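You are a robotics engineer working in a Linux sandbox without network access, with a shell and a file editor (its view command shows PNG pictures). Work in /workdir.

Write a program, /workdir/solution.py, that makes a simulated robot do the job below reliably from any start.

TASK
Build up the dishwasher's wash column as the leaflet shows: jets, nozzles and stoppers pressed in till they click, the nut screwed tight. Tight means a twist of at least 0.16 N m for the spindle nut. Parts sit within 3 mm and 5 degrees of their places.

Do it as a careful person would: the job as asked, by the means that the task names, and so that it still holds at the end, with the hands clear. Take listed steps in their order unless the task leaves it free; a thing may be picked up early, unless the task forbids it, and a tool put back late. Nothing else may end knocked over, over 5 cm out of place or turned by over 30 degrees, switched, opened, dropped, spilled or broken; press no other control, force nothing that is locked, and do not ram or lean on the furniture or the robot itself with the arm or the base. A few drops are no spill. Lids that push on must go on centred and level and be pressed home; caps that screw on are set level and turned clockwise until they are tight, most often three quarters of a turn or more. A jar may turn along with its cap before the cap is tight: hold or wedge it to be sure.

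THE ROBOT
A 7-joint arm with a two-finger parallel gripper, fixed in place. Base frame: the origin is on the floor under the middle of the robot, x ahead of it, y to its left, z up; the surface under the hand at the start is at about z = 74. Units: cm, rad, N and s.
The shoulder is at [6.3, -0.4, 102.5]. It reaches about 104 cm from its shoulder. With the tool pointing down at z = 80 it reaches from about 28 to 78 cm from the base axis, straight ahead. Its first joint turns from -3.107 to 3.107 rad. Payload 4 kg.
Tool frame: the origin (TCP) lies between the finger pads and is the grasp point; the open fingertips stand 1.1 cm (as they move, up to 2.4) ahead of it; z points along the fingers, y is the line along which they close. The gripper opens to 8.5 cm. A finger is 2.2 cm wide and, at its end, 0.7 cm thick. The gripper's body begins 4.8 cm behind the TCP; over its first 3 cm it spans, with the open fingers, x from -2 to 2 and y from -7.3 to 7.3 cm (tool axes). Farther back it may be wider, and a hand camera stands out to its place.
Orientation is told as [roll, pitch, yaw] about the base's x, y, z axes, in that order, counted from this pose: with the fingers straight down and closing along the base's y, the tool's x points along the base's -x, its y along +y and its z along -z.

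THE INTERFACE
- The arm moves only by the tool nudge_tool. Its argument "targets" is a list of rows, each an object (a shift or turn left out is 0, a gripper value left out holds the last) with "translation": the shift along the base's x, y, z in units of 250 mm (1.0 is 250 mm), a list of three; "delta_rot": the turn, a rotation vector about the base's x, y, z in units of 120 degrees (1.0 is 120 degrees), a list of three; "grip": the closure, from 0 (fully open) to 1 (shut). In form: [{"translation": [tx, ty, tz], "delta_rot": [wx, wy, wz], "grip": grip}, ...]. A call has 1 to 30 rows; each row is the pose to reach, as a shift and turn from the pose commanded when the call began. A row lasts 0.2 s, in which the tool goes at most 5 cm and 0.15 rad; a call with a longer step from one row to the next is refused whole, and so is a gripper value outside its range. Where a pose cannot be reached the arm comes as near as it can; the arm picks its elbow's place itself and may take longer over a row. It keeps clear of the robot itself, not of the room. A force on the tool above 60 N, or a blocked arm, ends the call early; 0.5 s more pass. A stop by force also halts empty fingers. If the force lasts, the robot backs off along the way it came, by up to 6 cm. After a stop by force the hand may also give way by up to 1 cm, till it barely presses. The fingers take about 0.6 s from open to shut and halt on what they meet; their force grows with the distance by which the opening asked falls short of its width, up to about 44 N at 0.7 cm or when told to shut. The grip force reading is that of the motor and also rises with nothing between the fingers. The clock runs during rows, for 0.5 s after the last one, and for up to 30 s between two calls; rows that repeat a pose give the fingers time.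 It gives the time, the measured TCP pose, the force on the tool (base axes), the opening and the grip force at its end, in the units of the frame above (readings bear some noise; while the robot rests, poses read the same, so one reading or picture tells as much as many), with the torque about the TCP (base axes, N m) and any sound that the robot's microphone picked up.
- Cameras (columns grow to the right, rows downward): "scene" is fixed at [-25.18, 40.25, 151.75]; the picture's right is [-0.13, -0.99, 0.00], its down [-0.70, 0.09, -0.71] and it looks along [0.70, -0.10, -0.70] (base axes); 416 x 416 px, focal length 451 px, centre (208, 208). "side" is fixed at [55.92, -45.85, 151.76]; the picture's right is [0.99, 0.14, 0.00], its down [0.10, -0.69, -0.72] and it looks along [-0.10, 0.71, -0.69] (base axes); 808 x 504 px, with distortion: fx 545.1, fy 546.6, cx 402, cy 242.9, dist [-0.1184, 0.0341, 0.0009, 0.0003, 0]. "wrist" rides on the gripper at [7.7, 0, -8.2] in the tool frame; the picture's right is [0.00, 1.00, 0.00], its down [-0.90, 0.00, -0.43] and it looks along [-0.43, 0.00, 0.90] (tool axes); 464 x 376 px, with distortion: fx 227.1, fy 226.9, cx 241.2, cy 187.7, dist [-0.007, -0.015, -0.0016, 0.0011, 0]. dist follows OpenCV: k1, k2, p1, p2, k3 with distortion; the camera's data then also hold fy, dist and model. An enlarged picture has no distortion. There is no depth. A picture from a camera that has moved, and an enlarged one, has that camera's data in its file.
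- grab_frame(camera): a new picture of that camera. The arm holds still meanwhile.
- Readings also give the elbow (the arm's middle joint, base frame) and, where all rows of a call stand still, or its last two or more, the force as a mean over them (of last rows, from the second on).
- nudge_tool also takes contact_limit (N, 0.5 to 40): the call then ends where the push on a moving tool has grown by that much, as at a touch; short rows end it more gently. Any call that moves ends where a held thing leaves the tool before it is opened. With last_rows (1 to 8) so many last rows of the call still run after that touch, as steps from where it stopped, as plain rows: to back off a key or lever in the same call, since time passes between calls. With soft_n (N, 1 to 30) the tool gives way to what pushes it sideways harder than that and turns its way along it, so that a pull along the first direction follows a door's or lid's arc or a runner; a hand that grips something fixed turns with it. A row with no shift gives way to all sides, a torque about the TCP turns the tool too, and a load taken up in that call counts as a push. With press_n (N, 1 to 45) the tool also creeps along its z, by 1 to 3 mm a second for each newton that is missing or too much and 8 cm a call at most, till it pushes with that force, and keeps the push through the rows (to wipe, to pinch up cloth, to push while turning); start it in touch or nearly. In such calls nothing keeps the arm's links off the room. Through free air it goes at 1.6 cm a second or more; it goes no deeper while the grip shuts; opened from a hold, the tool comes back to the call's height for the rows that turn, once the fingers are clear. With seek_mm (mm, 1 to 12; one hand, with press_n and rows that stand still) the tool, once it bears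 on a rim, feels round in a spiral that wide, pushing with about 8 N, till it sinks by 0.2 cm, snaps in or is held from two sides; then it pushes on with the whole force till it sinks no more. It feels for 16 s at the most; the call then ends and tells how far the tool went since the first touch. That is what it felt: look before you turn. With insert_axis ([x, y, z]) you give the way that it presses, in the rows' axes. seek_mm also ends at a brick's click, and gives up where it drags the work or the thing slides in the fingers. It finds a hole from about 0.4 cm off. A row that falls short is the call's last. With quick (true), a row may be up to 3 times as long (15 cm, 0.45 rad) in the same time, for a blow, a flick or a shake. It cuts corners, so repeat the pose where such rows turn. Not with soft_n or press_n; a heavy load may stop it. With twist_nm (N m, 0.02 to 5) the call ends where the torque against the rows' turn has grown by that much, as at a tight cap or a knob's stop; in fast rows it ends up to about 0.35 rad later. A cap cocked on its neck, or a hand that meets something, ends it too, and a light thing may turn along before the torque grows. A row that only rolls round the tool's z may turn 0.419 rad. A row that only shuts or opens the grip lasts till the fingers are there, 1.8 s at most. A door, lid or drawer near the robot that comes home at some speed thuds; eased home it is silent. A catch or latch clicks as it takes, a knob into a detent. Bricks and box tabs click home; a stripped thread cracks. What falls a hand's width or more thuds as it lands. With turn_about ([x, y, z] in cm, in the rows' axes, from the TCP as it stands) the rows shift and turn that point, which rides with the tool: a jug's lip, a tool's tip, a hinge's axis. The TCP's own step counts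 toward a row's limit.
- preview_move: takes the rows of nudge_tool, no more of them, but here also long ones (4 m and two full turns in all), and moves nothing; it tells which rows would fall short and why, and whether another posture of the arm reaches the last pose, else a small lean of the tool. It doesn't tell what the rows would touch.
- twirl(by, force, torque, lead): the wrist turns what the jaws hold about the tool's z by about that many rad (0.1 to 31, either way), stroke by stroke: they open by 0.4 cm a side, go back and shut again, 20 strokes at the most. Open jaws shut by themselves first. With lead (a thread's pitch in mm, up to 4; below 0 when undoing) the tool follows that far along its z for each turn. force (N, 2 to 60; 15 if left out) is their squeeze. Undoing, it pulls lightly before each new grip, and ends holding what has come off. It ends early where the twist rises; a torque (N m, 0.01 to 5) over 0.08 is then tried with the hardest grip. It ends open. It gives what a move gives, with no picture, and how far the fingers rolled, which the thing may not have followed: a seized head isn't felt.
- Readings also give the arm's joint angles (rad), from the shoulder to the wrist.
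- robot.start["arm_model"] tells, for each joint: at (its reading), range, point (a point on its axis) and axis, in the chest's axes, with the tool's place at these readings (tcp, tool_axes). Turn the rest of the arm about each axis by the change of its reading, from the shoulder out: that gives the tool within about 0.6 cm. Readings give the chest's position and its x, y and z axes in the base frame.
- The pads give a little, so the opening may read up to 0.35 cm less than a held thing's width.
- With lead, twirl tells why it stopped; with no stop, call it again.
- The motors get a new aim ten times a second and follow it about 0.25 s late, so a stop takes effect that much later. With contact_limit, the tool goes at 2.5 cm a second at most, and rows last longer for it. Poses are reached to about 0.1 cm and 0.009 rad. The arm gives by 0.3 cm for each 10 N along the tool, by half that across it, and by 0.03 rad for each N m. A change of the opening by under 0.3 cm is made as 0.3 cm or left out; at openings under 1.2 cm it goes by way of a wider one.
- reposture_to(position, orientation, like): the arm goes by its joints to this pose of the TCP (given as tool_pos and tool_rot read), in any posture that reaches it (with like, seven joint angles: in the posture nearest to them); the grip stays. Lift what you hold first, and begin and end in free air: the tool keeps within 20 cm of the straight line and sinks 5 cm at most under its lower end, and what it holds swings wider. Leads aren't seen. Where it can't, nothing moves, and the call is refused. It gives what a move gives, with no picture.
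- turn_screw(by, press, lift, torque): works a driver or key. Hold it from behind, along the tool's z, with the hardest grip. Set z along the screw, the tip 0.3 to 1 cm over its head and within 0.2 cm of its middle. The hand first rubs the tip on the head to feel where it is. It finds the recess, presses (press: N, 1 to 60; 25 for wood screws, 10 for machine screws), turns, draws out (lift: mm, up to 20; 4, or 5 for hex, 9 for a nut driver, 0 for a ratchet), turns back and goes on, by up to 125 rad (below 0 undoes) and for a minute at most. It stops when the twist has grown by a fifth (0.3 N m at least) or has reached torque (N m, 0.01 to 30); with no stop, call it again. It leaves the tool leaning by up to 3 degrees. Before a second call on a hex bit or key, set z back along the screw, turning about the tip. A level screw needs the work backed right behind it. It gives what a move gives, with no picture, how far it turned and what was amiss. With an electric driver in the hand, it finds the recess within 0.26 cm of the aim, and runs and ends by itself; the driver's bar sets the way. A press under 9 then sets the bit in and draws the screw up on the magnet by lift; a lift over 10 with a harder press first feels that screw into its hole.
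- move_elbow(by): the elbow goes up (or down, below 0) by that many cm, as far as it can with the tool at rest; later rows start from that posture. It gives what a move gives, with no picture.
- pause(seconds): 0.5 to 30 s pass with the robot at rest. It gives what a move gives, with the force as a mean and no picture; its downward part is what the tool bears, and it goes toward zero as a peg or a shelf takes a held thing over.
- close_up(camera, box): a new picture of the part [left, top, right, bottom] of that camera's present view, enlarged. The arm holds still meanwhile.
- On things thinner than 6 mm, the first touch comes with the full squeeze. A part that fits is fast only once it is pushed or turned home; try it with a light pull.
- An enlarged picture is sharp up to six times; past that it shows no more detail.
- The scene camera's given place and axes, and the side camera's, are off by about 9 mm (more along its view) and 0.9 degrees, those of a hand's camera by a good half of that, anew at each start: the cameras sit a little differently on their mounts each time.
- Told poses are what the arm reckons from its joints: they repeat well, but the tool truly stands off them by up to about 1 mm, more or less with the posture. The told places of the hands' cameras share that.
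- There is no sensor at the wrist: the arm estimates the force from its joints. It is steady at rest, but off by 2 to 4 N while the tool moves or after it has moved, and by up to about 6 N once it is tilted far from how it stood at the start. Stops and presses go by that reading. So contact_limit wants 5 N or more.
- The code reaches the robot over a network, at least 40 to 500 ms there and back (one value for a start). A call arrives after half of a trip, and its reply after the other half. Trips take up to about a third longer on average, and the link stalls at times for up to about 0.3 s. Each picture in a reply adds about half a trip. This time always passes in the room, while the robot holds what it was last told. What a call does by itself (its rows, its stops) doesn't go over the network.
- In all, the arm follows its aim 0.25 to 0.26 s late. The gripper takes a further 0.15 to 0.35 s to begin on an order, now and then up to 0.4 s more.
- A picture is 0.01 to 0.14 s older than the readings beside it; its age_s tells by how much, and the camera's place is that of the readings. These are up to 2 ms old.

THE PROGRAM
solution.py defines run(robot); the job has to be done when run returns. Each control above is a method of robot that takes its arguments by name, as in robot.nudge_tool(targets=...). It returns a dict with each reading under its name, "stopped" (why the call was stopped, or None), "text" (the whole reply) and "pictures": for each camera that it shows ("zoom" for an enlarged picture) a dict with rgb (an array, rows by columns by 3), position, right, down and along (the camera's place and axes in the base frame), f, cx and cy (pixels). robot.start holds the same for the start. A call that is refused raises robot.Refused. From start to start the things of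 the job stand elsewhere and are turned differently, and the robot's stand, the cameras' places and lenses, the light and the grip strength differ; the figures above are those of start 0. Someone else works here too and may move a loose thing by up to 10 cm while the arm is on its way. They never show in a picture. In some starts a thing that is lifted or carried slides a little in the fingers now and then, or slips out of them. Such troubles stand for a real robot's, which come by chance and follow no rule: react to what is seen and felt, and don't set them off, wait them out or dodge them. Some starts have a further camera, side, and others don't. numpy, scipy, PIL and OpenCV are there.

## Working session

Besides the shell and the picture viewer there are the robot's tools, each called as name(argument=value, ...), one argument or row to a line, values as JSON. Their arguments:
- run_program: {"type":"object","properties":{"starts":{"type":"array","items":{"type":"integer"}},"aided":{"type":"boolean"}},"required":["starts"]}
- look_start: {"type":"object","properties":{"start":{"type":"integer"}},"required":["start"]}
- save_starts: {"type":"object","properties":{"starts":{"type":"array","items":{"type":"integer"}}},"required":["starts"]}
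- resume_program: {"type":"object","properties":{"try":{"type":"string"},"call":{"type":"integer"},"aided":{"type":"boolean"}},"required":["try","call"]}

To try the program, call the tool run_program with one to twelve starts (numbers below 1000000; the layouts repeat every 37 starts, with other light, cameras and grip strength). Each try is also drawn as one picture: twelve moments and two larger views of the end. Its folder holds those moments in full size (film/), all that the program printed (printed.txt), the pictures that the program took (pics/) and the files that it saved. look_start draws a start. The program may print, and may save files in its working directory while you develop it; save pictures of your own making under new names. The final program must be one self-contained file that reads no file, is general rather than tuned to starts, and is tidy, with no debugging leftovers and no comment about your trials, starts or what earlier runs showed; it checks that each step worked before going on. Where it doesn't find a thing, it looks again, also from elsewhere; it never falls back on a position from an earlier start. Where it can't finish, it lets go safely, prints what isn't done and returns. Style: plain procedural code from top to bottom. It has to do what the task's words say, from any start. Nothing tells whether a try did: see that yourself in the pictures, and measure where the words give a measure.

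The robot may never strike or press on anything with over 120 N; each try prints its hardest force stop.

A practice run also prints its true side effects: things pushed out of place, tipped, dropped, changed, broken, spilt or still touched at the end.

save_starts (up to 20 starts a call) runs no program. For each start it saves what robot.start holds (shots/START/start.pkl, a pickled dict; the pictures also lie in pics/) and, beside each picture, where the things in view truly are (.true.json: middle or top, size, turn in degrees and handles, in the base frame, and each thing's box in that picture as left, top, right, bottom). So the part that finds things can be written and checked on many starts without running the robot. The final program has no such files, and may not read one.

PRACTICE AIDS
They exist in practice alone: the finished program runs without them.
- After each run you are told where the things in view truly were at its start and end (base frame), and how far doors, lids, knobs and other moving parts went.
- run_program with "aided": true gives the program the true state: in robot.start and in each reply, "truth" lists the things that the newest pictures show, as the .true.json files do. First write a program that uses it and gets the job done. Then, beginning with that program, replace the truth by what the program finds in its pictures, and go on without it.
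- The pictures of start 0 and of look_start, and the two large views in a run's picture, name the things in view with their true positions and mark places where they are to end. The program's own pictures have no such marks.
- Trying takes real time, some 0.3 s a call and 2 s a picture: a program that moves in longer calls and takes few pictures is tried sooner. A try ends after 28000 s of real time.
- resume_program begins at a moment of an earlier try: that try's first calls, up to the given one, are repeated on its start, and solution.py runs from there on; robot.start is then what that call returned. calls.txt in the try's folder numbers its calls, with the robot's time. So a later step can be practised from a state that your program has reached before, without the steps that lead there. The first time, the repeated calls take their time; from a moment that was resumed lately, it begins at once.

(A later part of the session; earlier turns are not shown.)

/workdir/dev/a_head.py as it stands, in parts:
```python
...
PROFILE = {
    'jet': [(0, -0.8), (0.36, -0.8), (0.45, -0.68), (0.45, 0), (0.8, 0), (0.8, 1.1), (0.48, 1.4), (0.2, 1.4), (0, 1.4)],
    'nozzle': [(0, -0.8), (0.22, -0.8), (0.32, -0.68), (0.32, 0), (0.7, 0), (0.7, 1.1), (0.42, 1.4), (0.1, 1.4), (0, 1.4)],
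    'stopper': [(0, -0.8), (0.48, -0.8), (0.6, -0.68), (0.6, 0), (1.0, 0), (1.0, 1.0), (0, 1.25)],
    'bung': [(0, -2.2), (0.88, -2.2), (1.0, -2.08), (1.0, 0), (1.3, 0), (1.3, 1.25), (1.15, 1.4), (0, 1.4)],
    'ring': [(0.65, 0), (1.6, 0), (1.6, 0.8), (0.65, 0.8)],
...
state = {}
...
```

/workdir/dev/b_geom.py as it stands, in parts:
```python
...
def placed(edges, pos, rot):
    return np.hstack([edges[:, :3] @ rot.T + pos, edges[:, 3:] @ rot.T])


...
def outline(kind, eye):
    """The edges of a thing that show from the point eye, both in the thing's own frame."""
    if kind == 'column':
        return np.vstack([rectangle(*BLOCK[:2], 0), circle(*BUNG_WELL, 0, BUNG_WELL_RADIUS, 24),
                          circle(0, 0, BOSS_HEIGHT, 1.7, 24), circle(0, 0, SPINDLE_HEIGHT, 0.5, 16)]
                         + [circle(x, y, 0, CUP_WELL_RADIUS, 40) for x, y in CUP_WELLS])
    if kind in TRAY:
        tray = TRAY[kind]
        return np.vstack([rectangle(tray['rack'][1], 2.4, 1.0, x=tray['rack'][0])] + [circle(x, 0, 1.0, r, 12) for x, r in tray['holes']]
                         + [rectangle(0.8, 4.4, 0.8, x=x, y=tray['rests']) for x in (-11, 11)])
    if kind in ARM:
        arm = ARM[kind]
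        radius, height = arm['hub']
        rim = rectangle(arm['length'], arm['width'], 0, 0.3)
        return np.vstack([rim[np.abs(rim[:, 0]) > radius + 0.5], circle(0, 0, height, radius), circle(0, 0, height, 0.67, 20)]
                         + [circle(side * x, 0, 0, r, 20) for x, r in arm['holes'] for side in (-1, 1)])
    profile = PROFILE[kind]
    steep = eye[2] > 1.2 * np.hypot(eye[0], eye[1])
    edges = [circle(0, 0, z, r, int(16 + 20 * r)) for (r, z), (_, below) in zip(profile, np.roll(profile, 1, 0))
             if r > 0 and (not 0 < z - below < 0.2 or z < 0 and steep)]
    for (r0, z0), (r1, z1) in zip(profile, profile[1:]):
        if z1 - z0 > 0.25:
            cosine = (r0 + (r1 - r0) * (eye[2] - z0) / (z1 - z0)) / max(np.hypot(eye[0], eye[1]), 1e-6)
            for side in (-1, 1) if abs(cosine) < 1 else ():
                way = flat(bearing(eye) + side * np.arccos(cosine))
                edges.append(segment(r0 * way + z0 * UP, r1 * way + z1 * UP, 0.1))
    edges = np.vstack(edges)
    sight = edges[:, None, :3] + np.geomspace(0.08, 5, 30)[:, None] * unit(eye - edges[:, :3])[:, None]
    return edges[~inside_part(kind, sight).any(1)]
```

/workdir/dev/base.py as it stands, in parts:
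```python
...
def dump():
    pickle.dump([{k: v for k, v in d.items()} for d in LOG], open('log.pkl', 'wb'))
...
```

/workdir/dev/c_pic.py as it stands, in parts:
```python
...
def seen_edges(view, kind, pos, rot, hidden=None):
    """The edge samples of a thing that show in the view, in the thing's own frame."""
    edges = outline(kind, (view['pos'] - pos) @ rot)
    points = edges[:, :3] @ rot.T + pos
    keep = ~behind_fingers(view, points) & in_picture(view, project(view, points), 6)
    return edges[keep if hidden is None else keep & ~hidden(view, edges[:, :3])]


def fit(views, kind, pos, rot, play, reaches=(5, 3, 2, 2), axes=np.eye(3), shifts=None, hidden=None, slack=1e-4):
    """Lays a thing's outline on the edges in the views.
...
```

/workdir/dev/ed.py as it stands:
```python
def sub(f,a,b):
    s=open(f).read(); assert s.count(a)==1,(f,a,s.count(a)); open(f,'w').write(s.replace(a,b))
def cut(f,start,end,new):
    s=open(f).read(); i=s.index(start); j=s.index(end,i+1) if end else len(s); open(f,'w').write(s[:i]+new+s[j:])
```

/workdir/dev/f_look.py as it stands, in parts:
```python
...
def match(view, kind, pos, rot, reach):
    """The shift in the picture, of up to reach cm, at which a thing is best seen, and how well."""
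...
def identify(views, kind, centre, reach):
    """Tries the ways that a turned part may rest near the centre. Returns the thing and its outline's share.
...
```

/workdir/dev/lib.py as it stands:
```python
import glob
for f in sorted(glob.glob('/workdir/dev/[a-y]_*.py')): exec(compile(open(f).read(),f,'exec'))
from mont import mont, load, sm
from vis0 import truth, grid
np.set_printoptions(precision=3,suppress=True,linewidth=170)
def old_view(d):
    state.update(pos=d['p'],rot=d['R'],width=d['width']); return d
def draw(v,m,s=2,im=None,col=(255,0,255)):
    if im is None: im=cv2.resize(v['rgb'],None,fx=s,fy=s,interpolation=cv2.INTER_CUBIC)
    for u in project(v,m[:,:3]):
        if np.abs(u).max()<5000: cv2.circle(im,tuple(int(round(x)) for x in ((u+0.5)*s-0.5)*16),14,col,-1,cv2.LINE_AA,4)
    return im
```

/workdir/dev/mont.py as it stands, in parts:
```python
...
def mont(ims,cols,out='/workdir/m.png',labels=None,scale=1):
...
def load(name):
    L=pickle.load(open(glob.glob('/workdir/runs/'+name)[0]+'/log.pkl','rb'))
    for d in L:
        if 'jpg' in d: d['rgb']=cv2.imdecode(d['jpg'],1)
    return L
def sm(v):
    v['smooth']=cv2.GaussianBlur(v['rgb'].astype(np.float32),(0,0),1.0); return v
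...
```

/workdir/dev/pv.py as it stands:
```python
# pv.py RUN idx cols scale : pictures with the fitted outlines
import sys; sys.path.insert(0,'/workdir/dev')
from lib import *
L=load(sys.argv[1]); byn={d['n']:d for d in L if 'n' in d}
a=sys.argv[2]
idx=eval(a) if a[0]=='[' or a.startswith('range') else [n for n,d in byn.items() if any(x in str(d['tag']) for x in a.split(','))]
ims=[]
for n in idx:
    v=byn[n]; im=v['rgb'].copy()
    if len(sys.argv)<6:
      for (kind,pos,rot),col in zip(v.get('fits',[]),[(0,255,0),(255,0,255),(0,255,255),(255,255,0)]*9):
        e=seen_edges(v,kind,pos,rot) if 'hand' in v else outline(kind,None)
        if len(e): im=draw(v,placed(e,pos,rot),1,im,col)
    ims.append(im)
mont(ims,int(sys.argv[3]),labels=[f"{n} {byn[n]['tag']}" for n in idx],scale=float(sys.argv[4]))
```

```bash
cd /workdir/dev; cat ../runs/035_start75/out.txt | cut -c1-220 | head -120
```

```text
  311 199 MOUNT cup
  311 199   > search
  311 199   plan cup seat [74.65 20.67 76.12] tilt 0 lean 10 10 head -2 w 4.30 5.70 cost 0.32 0.15 short 0.15 
  314 201     fit refit_loose cup share 0.76 d [-0.04 -0.07  0.09] turn [-1.  0. -0.] #2
  324 208     held d [ 0.02  0.   -0.03] y -0.01 1 [0.8, 0.78] #3
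  325 209    taken w 4.28 held [-0.93  0.    4.36] lean 11 [0.71, 0.8, 0.78] #3
  325 209   seat [ 6.2  1.2 -2.2] lean 11 head 105 short 0.08
  336 214     held d [-0.02  0.    0.02] y -0.00 0 [0.75, 0.71] #4
  341 217    .feel_in 7 p [44.7, 13.05, 80.79] F [2.0, -1.8, 0.0] w 4.28 35.60 stop stopped in row 8: the force on the tool changed by 
  345 218    seek  | stopped in row 2: it sank and bears again, or is held from two sides; the commanded pose is now the measured one [44.95, 12.78, 80.25]
  362 219    seek  [44.98, 12.8, 80.14]
  363 221     held d [-0.04  0.    0.09] y 0.00 0 [0.38, 0.34] #5
  368 223    .feel_in 7 p [44.57, 13.12, 80.83] F [0.4, 0.2, 0.6] w 4.28 35.10 stop stopped in row 8: the force on the tool changed by 
  376 224    seek  | stopped in row 2: it sank and bears again, or is held from two sides; the commanded pose is now the measured one [44.93, 12.68, 80.19]
  393 225    seek  [45.0, 12.55, 79.88]
  394 227     held d [0.55 0.   0.19] y -0.14 -0 [0.28, 0.34] #6
  394 227 !! SETBACK in feel_in the cup has slid in the fingers [45.29 12.37 82.72] w 4.17 [-0.061, 0.623, -0.34, 1.855, 0.035, 0.763, 1.922] #7
  394 227   > regain
  396 228   seat [ 6.2  1.2 -2.2] lean 11 head 105 short 0.01
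  401 232     held d [-0.05  0.   -0.02] y 0.01 -0 [0.36, 0.32] #7
  406 235    .feel_in 7 p [44.87, 12.61, 80.04] F [1.0, -1.7, -1.0] w 4.17 30.30 stop stopped in row 3: the force on the tool changed by 
  415 236    seek  | stopped in row 2: it sank and bears again, or is held from two sides; the commanded pose is now the measured one [45.0, 12.56, 79.9]
  433 237    seek  [45.03, 12.59, 79.88]
  434 239     held d [-0.05  0.   -0.02] y 0.01 -0 [0.35, 0.37] #8
  443 245    .feel_in 7 p [44.87, 12.61, 80.05] F [1.1, -1.3, 0.7] w 4.17 29.90 stop stopped in row 3: the force on the tool changed by 
  449 246    seek  | stopped in row 2: it sank and bears again, or is held from two sides; the commanded pose is now the measured one [44.97, 12.51, 79.89]
  467 247    seek  [44.98, 12.53, 79.87]
  468 249     held d [-0.01  0.   -0.06] y 0.02 0 [0.3, 0.32] #9
  473 252    .feel_in 7 p [44.61, 12.94, 80.51] F [-0.3, -0.5, 1.2] w 4.11 30.90 stop stopped in row 3: the force on the tool changed by 
  476 253    seek  | stopped in row 2: it sank and bears again, or is held from two sides; the commanded pose is now the measured one [44.95, 12.56, 79.9]
  493 254    seek  [44.97, 12.61, 79.88]
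  494 256     held d [-0.04  0.   -0.05] y 0.01 0 [0.33, 0.35] #10
  504 262    .feel_in 7 p [44.95, 12.55, 79.92] F [-0.4, 0.7, 0.7] w 4.11 30.40 stop stopped in row 3: the force on the tool changed by 
  513 263    seek  | stopped in row 2: it sank and bears again, or is held from two sides; the commanded pose is now the measured one [44.9, 12.44, 79.92]
  530 264    seek  [44.9, 12.45, 79.9]
  531 266     held d [-0.08  0.    0.01] y 0.01 0 [0.36, 0.32] #11
  538 270    .feel_in 7 p [45.03, 12.81, 80.7] F [-0.8, -1.8, 1.6] w 4.11 31.10 stop stopped in row 8: the force on the tool changed by 
  541 271    seek  | stopped in row 2: it sank and bears again, or is held from two sides; the commanded pose is now the measured one [44.97, 12.55, 79.9]
  558 272    seek  [44.99, 12.59, 79.88]
  559 274     held d [-0.1   0.    0.06] y 0.01 0 [0.33, 0.37] #12
  566 278    .feel_in 7 p [44.81, 12.45, 80.02] F [3.5, 0.8, 0.2] w 4.11 30.90 stop stopped in row 3: the force on the tool changed by 
  584 279    seek  [44.97, 12.53, 79.87]
  600 280    seek  [44.99, 12.55, 79.86]
  602 281    fed NO 
  602 281   > park
  626 294   identify cup [63.58 11.2  76.62] share 0.73 [63.3   9.93 76.21] [ 0.01 -0.01 -1.  ] #14
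  626 294   > search
  626 294   plan cup PARK [63.3   9.93 76.15] tilt 179 lean 60 -26 head -101 w 4.30 5.70 cost 1.31 2.97 short  
  638 297     fit refit_loose cup share 0.66 d [ 0.04  0.09 -0.16] turn [0. 0. 2.] #15
  645 301    rise -0.01
  652 306    taken w 4.28 held [1.77 0.   0.34] lean -120 [0.38, 0.33, 0.37] #15
  652 306   > park
  670 317   identify cup [63.63 11.19 76.83] share 0.63 [63.51 11.09 76.58] [ 0.23  0.97 -0.01] #17
  670 317   > search
  670 317   plan cup seat [63.51 11.09 76.58] tilt 91 lean -20 71 head 64 w 4.30 5.70 cost 0.61 1.00 short 0.18 
  679 320     fit refit_loose cup share 0.50 d [ 0.01 -0.05 -0.03] turn [-0.  0. -1.] #18
  685 325     held d [-0.1  0.   0.1] y 0.02 -0 [0.5, 0.48] #19
  687 326    taken w 4.23 held [-3.15  0.    2.46] lean 71 [0.53, 0.5, 0.48] #19
  687 326   seat [ 6.2  1.2 -2.2] lean 71 head 105 short 0.18
  695 331     held d [ 0.12  0.   -0.28] y 0.02 -0 [0.32, 0.46] #20
  695 331 !! SETBACK in feel_in the cup has slid in the fingers [45.23 12.19 82.31] w 4.23 [-0.4, 1.227, -0.342, 1.34, -0.496, 1.559, 2.545] #21
  695 331   > regain
  697 332   seat [ 6.2  1.2 -2.2] lean 71 head 105 short 0.39
  700 335     held d [ 0.01  0.   -0.  ] y 0.02 -0 [0.45, 0.45] #21
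  708 340    .feel_in 7 p [45.14, 12.25, 80.65] F [0.3, 0.9, -0.3] w 4.23 34.30 stop stopped in row 6: the force on the tool changed by 
  714 341    seek  | stopped in row 2: it sank and bears again, or is held from two sides; the commanded pose is now the measured one [45.4, 11.98, 78.73]
  714 341    fed h 0.35 sag 0.00 
  718 345     fit sits cup share 0.32 d [-0.   -0.04 -0.05] turn [-0.  1. -0.] #22
  718 345     fit sits cup share 0.43 d [ 0.06 -0.08 -0.4 ] turn [-3.  0. -0.] #22
  718 345     fit sits cup share 0.25 d [ 0.1  -0.01  0.1 ] turn [ 2.  1. -0.] #22
  718 345     fit sits cup share 0.37 d [ 0.14 -0.08 -0.84] turn [-0. -0. -0.] #22
  718 345    sits True
  718 345 DONE
```

```bash
cd /workdir/dev; python3 pv.py 035_start75 "[3,4,5,6,7,11,13,14,15,16,17,18,19,21,22,23]" 4 0.75
```

```text
(no output)
```

View /workdir/m.png

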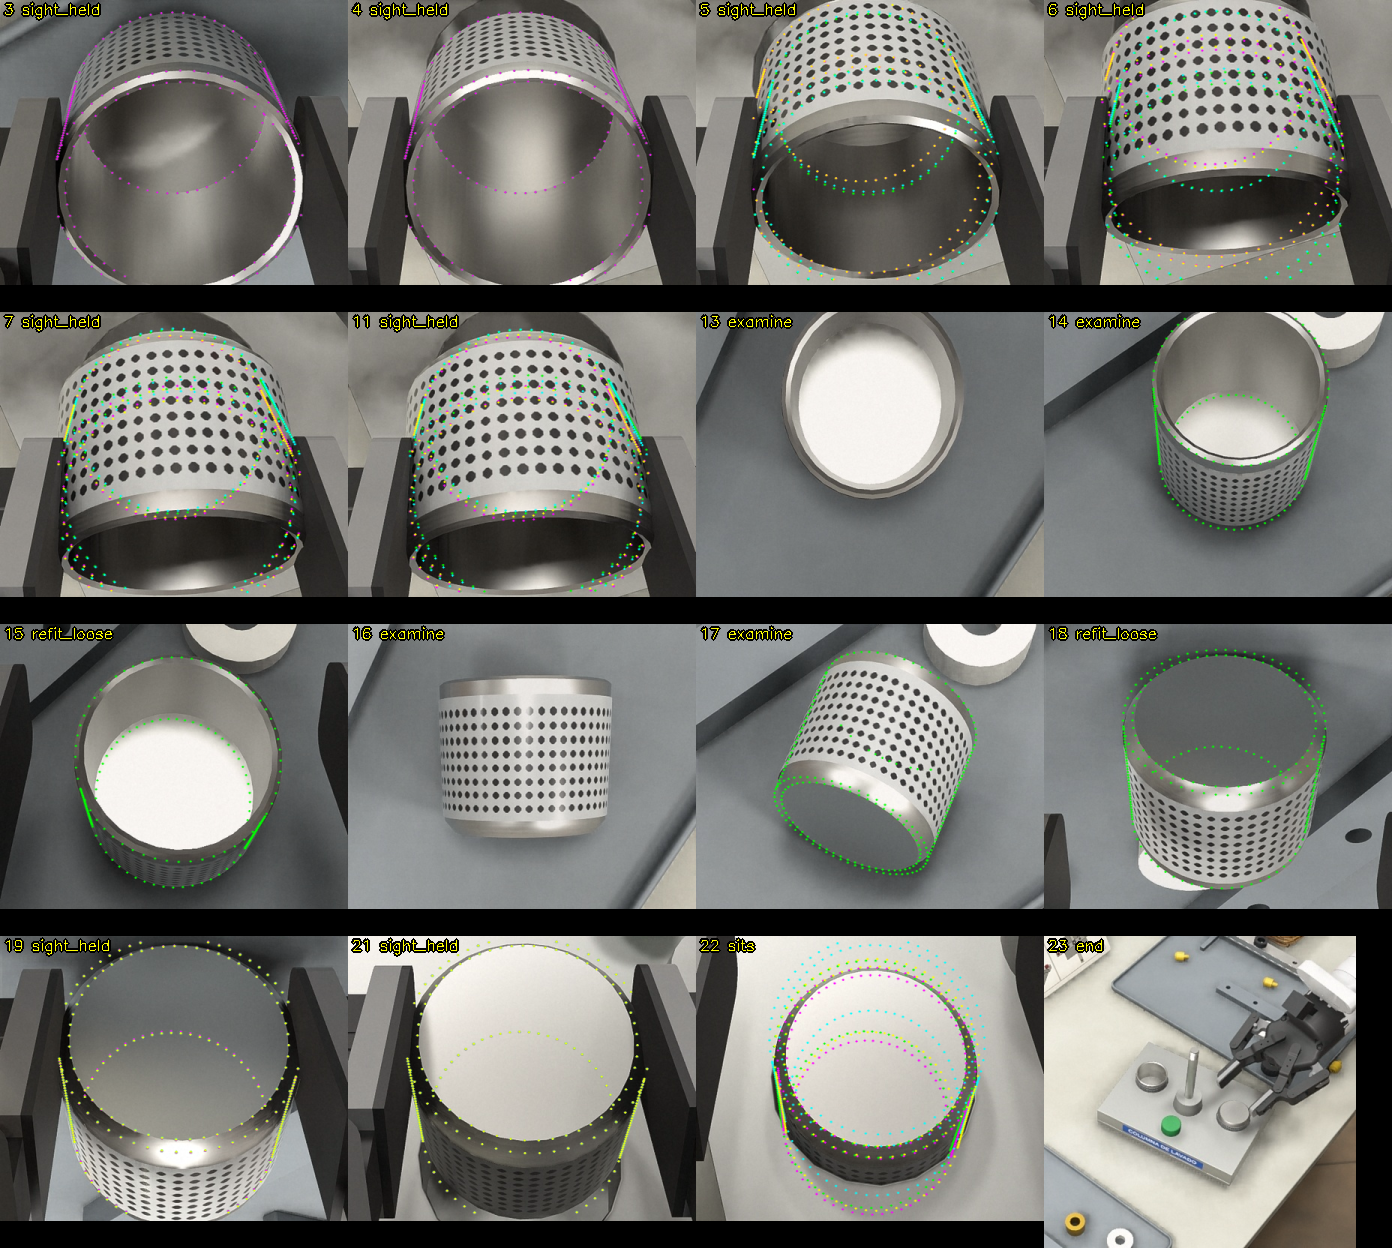

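```bash
cd /workdir/dev; python3 pv.py 035_start75 "[13,14,16,17,18,22]" 3 1.2 x
```

```text
(no output)
```

View /workdir/m.png

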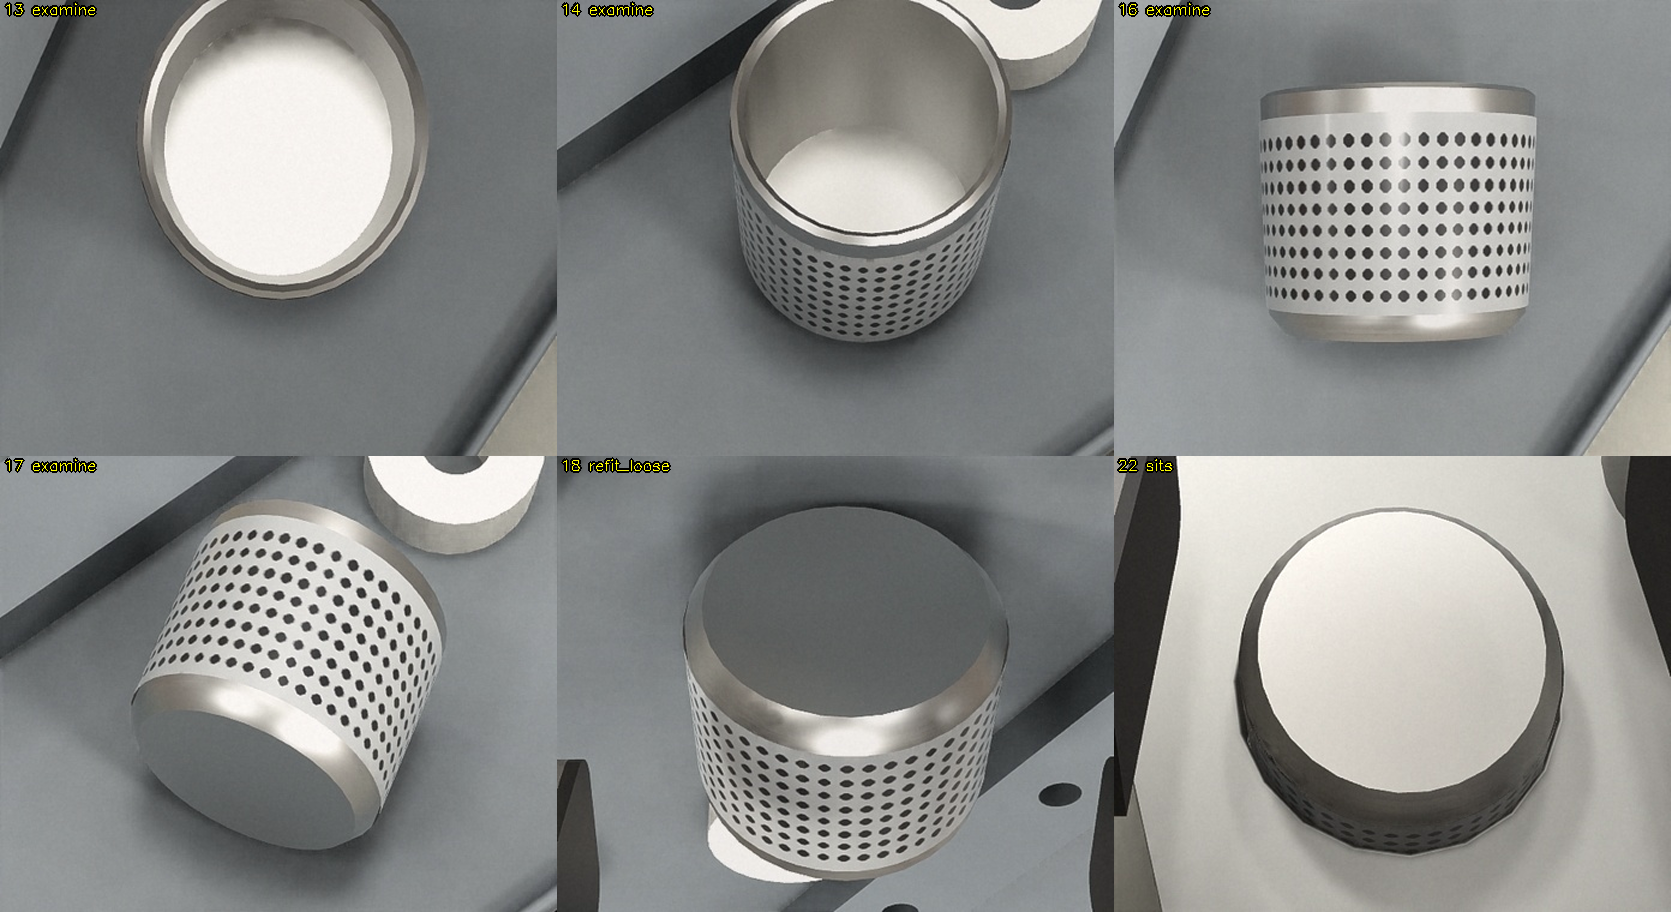

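```bash
cd /workdir/dev; cat > t43.py <<'E'
from lib import *
import glob,pickle,copy
sets=[]
L=load('035_start75')
def flip(pos,rot): return pos+3.4*rot[:,2], rot*[1,-1,-1]
k,p,r=L[14]['fits'][0]; sets.append(([sm(L[13]),sm(L[14])],*flip(p,r)))
k,p,r=L[17]['fits'][0]; sets.append(([sm(L[16]),sm(L[17])],*flip(p,r)))
k,p,r=L[18]['fits'][0]; sets.append(([sm(L[18])],*flip(p,r)))
for f in sorted(glob.glob('/workdir/runs/033_*')):
    L=load(f.split('/')[-1])
    for i,d in enumerate(L):
        if d.get('ask') and d['ask'][0]=='cup' and d.get('fits') and d['fits'][0][2][2,2]>0.95:
            sets.append(([sm(L[i-1]),sm(d)],*d['fits'][0][1:]))
pickle.dump(sets,open('/tmp/cupsets.pkl','wb'))
print(len(sets))
def prof(r0,c,b,top,ri,f,rt,rf): 
    PROFILE['cup']=[(0,0),(r0,0),(2.15,c),(2.15,b),(rt,top),(ri,top),(rf,f),(0,f)]; state.pop(('section','cup'),None)
def score(x,ss):
    prof(*x); return [fit(v,'cup',p,r,[0.3]*3+[0.1]*3,(5,3,2,2),slack=0.03)[2] for v,p,r in ss]
x=[1.85,0.35,3.0,3.4,1.95,0.25,2.15,1.95]
ss=sets[:3]*2+sets[3:11]
best=np.mean(score(x,ss)); print(best)
for it in range(2):
  for j in range(len(x)):
    for d in (0.05,-0.05,0.1,-0.1,0.025,-0.025):
        y=list(x); y[j]+=d; s=np.mean(score(y,ss))
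        if s>best+0.002: best,x=s,y
  print(np.round(x,3),best)
print(np.round(score(x,sets),2))
prof(*x)
ims=[]
for v,p,r in sets[:5]:
    p,r,s=fit(v,'cup',p,r,[0.3]*3+[0.1]*3,(5,3,2,2),slack=0.03)
    for w in v: ims.append(draw(w,placed(seen_edges(w,'cup',p,r),p,r),1))
mont(ims,3)
E
time python3 t43.py
```

```text
29
0.71306086
[1.9   0.2   3.    3.4   1.95  0.275 2.15  1.95 ] 0.77860177
[1.9   0.2   3.    3.4   1.95  0.275 2.15  1.95 ] 0.77860177
[0.83 0.63 0.7  0.8  0.74 0.89 0.84 0.82 0.84 0.83 0.82 0.81 0.13 0.85 0.81 0.82 0.77 0.75 0.84 0.75 0.8  0.57 0.79 0.82 0.85 0.86 0.75 0.7  0.8 ]
real	0m24.266s
user	0m24.072s
sys	0m0.331s
```

View /workdir/m.png

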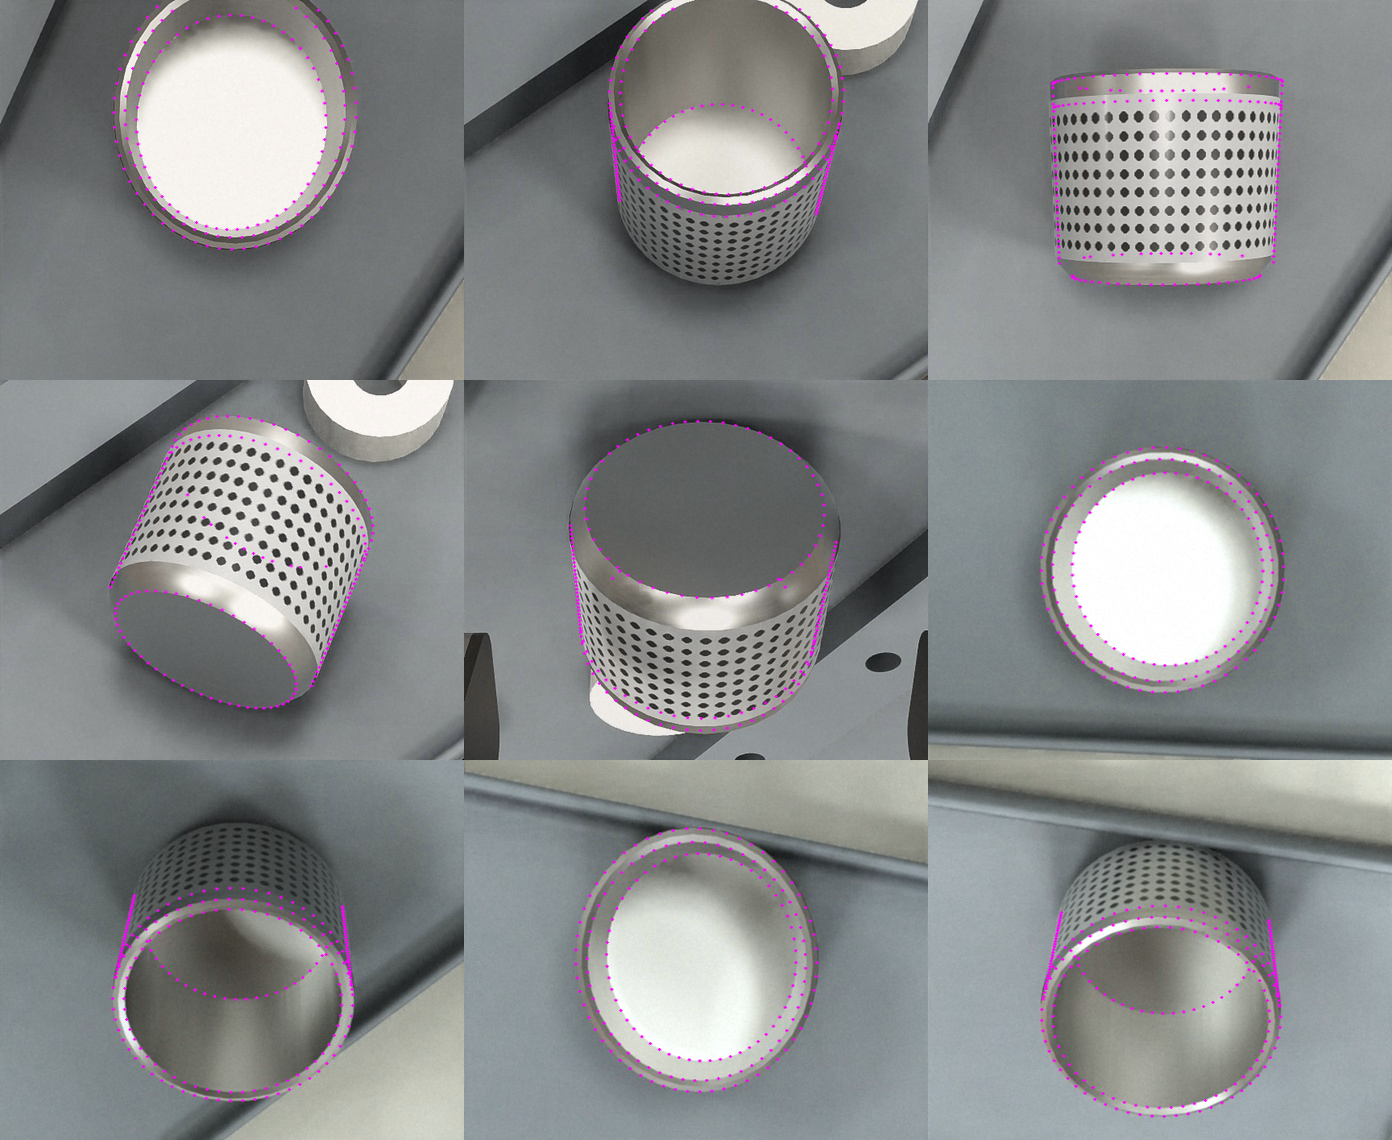

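```bash
cd /workdir/dev; python3 - <<'E'
from ed import *
sub('b_geom.py','np.geomspace(0.08, 5, 30)[:, None]','(0.08 + 5.2 * np.linspace(0, 1, 60)[:, None] ** 1.4)')
E
cat > t44.py <<'E'
from lib import *
import pickle
sets=pickle.load(open('/tmp/cupsets.pkl','rb'))
def prof(r0,c,b,top,ri,f,rt,rf,R): 
    PROFILE['cup']=[(0,0),(r0,0),(R,c),(R,b),(rt,top),(ri,top),(rf,f),(0,f)]; state.pop(('section','cup'),None)
def score(x,ss):
    prof(*x); return [fit(v,'cup',p,r,[0.3]*3+[0.1]*3,(5,3,2,2),slack=0.03)[2] for v,p,r in ss]
x=[1.88,0.32,3.1,3.4,1.95,0.275,2.1,1.95,2.13]
ss=sets[:3]*3+sets[3:11]
best=np.mean(score(x,ss)); print(best)
for it in range(3):
  for j in range(len(x)):
    for d in (0.05,-0.05,0.02,-0.02):
        y=list(x); y[j]+=d
        if y[1]<0.24 or y[3]-y[2]<0.22: continue
        s=np.mean(score(y,ss))
        if s>best+0.002: best,x=s,y
  print(np.round(x,3),best)
print(np.round(score(x,sets),2))
prof(*x)
ims=[]
for v,p,r in sets[:5]:
    p,r,s=fit(v,'cup',p,r,[0.3]*3+[0.1]*3,(5,3,2,2),slack=0.03)
    for w in v: ims.append(draw(w,placed(seen_edges(w,'cup',p,r),p,r),1))
mont(ims,3)
E
time python3 t44.py
```

```text
0.63853794
[1.88  0.3   3.1   3.4   1.9   0.275 2.1   1.95  2.15 ] 0.6492621
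[1.9   0.3   3.1   3.47  1.9   0.275 2.1   1.95  2.15 ] 0.66342765
[1.9   0.3   3.13  3.45  1.9   0.275 2.1   1.95  2.15 ] 0.6794503
[0.69 0.75 0.74 0.53 0.54 0.63 0.61 0.67 0.69 0.65 0.65 0.67 0.12 0.62 0.66 0.65 0.59 0.55 0.63 0.58 0.67 0.5  0.5  0.61 0.58 0.58 0.67 0.65 0.59]
real	0m40.852s
user	0m38.060s
sys	0m2.958s
```

View /workdir/m.png

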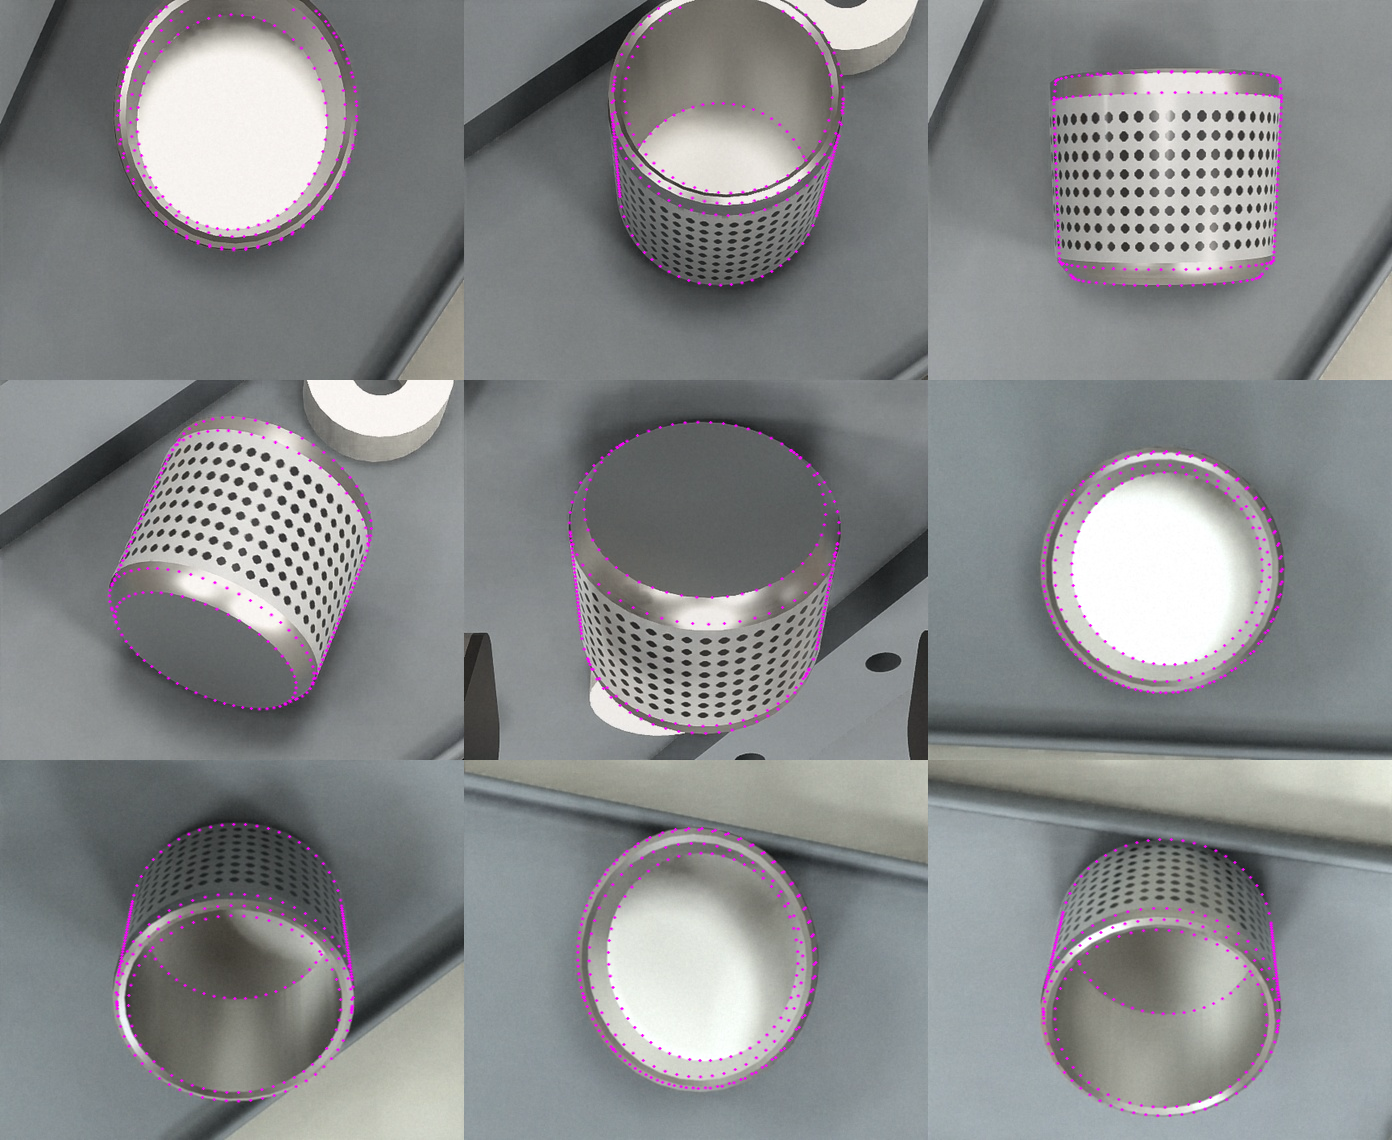

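```bash
cd /workdir/dev; cat > t45.py <<'E'
from lib import *
import pickle
sets=pickle.load(open('/tmp/cupsets.pkl','rb'))
def use(p): PROFILE['cup']=p; state.pop(('section','cup'),None)
def score(ss): return [fit(v,'cup',p,r,[0.3]*3+[0.1]*3,(5,3,2,2),slack=0.03)[2] for v,p,r in ss]
for p in ([(0, 0), (2.15, 0), (2.15, 3.4), (1.95, 3.4), (1.95, 0.2), (0, 0.2)],
          [(0,0),(1.9,0),(2.15,0.4),(2.15,3.1),(2.15,3.4),(1.95,3.4),(1.95,0.28),(0,0.28)],
          [(0,0),(1.9,0),(2.15,0.4),(2.15,3.4),(1.95,3.4),(1.95,0.28),(0,0.28)],
          [(0,0),(1.88,0),(2.15,0.38),(2.15,3.08),(2.15,3.35),(1.95,3.4),(1.95,0.28),(0,0.28)],
          [(0,0),(1.88,0),(2.16,0.38),(2.16,3.05),(2.15,3.32),(1.97,3.4),(1.95,0.28),(0,0.28)],
          [(0,0),(1.88,0),(2.17,0.38),(2.17,3.05),(2.17,3.32),(1.97,3.4),(1.97,0.28),(0,0.28)],
          [(0,0),(1.88,0),(2.17,0.38),(2.17,3.05),(2.17,3.32),(2.0,3.4),(1.97,0.25),(0,0.25)],
          [(0,0),(1.88,0),(2.15,0.35),(2.15,3.05),(2.15,3.3),(1.95,3.35),(1.95,0.25),(0,0.25)],
          ):
    use(p); s=np.array(score(sets)); print(np.round(s[:3],2),'%.3f'%np.median(s[3:]))
E
python3 t45.py
```

```text
[0.76 0.64 0.49] 0.763
[0.72 0.76 0.66] 0.748
[0.78 0.78 0.67] 0.782
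[0.72 0.74 0.64] 0.717
[0.72 0.73 0.67] 0.734
[0.72 0.73 0.63] 0.706
[0.69 0.72 0.62] 0.713
[0.71 0.57 0.58] 0.710
```

```bash
cd /workdir/dev; cat > t46.py <<'E'
from lib import *
import pickle
sets=pickle.load(open('/tmp/cupsets.pkl','rb'))
def use(p): PROFILE['cup']=p; state.pop(('section','cup'),None)
def flip(pos,rot): return pos+3.4*rot[:,2], rot*[1,-1,-1]
def one(v,p,r):
    sh=[match(w,'cup',p,r,1.8)[0] for w in v]
    return fit(v,'cup',p,r,[1.8]*3+[0.2]*3,(7,5,3,2,2),shifts=sh,slack=0.03)[2]
for p in ([(0,0),(1.9,0),(2.15,0.4),(2.15,3.1),(2.15,3.4),(1.95,3.4),(1.95,0.28),(0,0.28)],
          [(0,0),(1.9,0),(2.15,0.4),(2.15,3.4),(1.95,3.4),(1.95,0.28),(0,0.28)]):
    use(p)
    print(' '.join('%.2f/%.2f'%(one(v,p,r),one(v,*flip(p,r))) for v,p,r in sets))
    print([ (np.round(identify(v,'cup',p+1.7*r[:,2],1.8)[0]['rot'][:,2]@r[:,2],2).item()) for v,p,r in sets[:8]])
E
python3 t46.py
```

```text
0.72/0.60 0.75/0.53 0.64/0.45 0.74/0.55 0.73/0.55 0.82/0.59 0.74/0.59 0.73/0.56 0.77/0.58 0.74/0.57 0.76/0.61 0.71/0.56 0.20/0.17 0.77/0.50 0.77/0.61 0.77/0.55 0.71/0.52 0.58/0.48 0.79/0.48 0.75/0.57 0.78/0.59 0.62/0.47 0.55/0.51 0.77/0.53 0.79/0.60 0.80/0.48 0.59/0.50 0.73/0.59 0.75/0.55
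[1.0, 1.0, 1.0, 1.0, 1.0, 1.0, 1.0, 1.0]
0.77/0.62 0.75/0.52 0.65/0.49 0.79/0.57 0.72/0.56 0.86/0.56 0.75/0.59 0.77/0.59 0.81/0.53 0.80/0.55 0.78/0.55 0.76/0.55 0.17/0.14 0.82/0.49 0.74/0.60 0.77/0.55 0.75/0.52 0.65/0.45 0.83/0.46 0.70/0.60 0.75/0.71 0.61/0.55 0.58/0.53 0.81/0.53 0.83/0.70 0.86/0.49 0.64/0.53 0.73/0.59 0.80/0.53
[1.0, 1.0, 1.0, 1.0, 1.0, 1.0, 1.0, 1.0]
```

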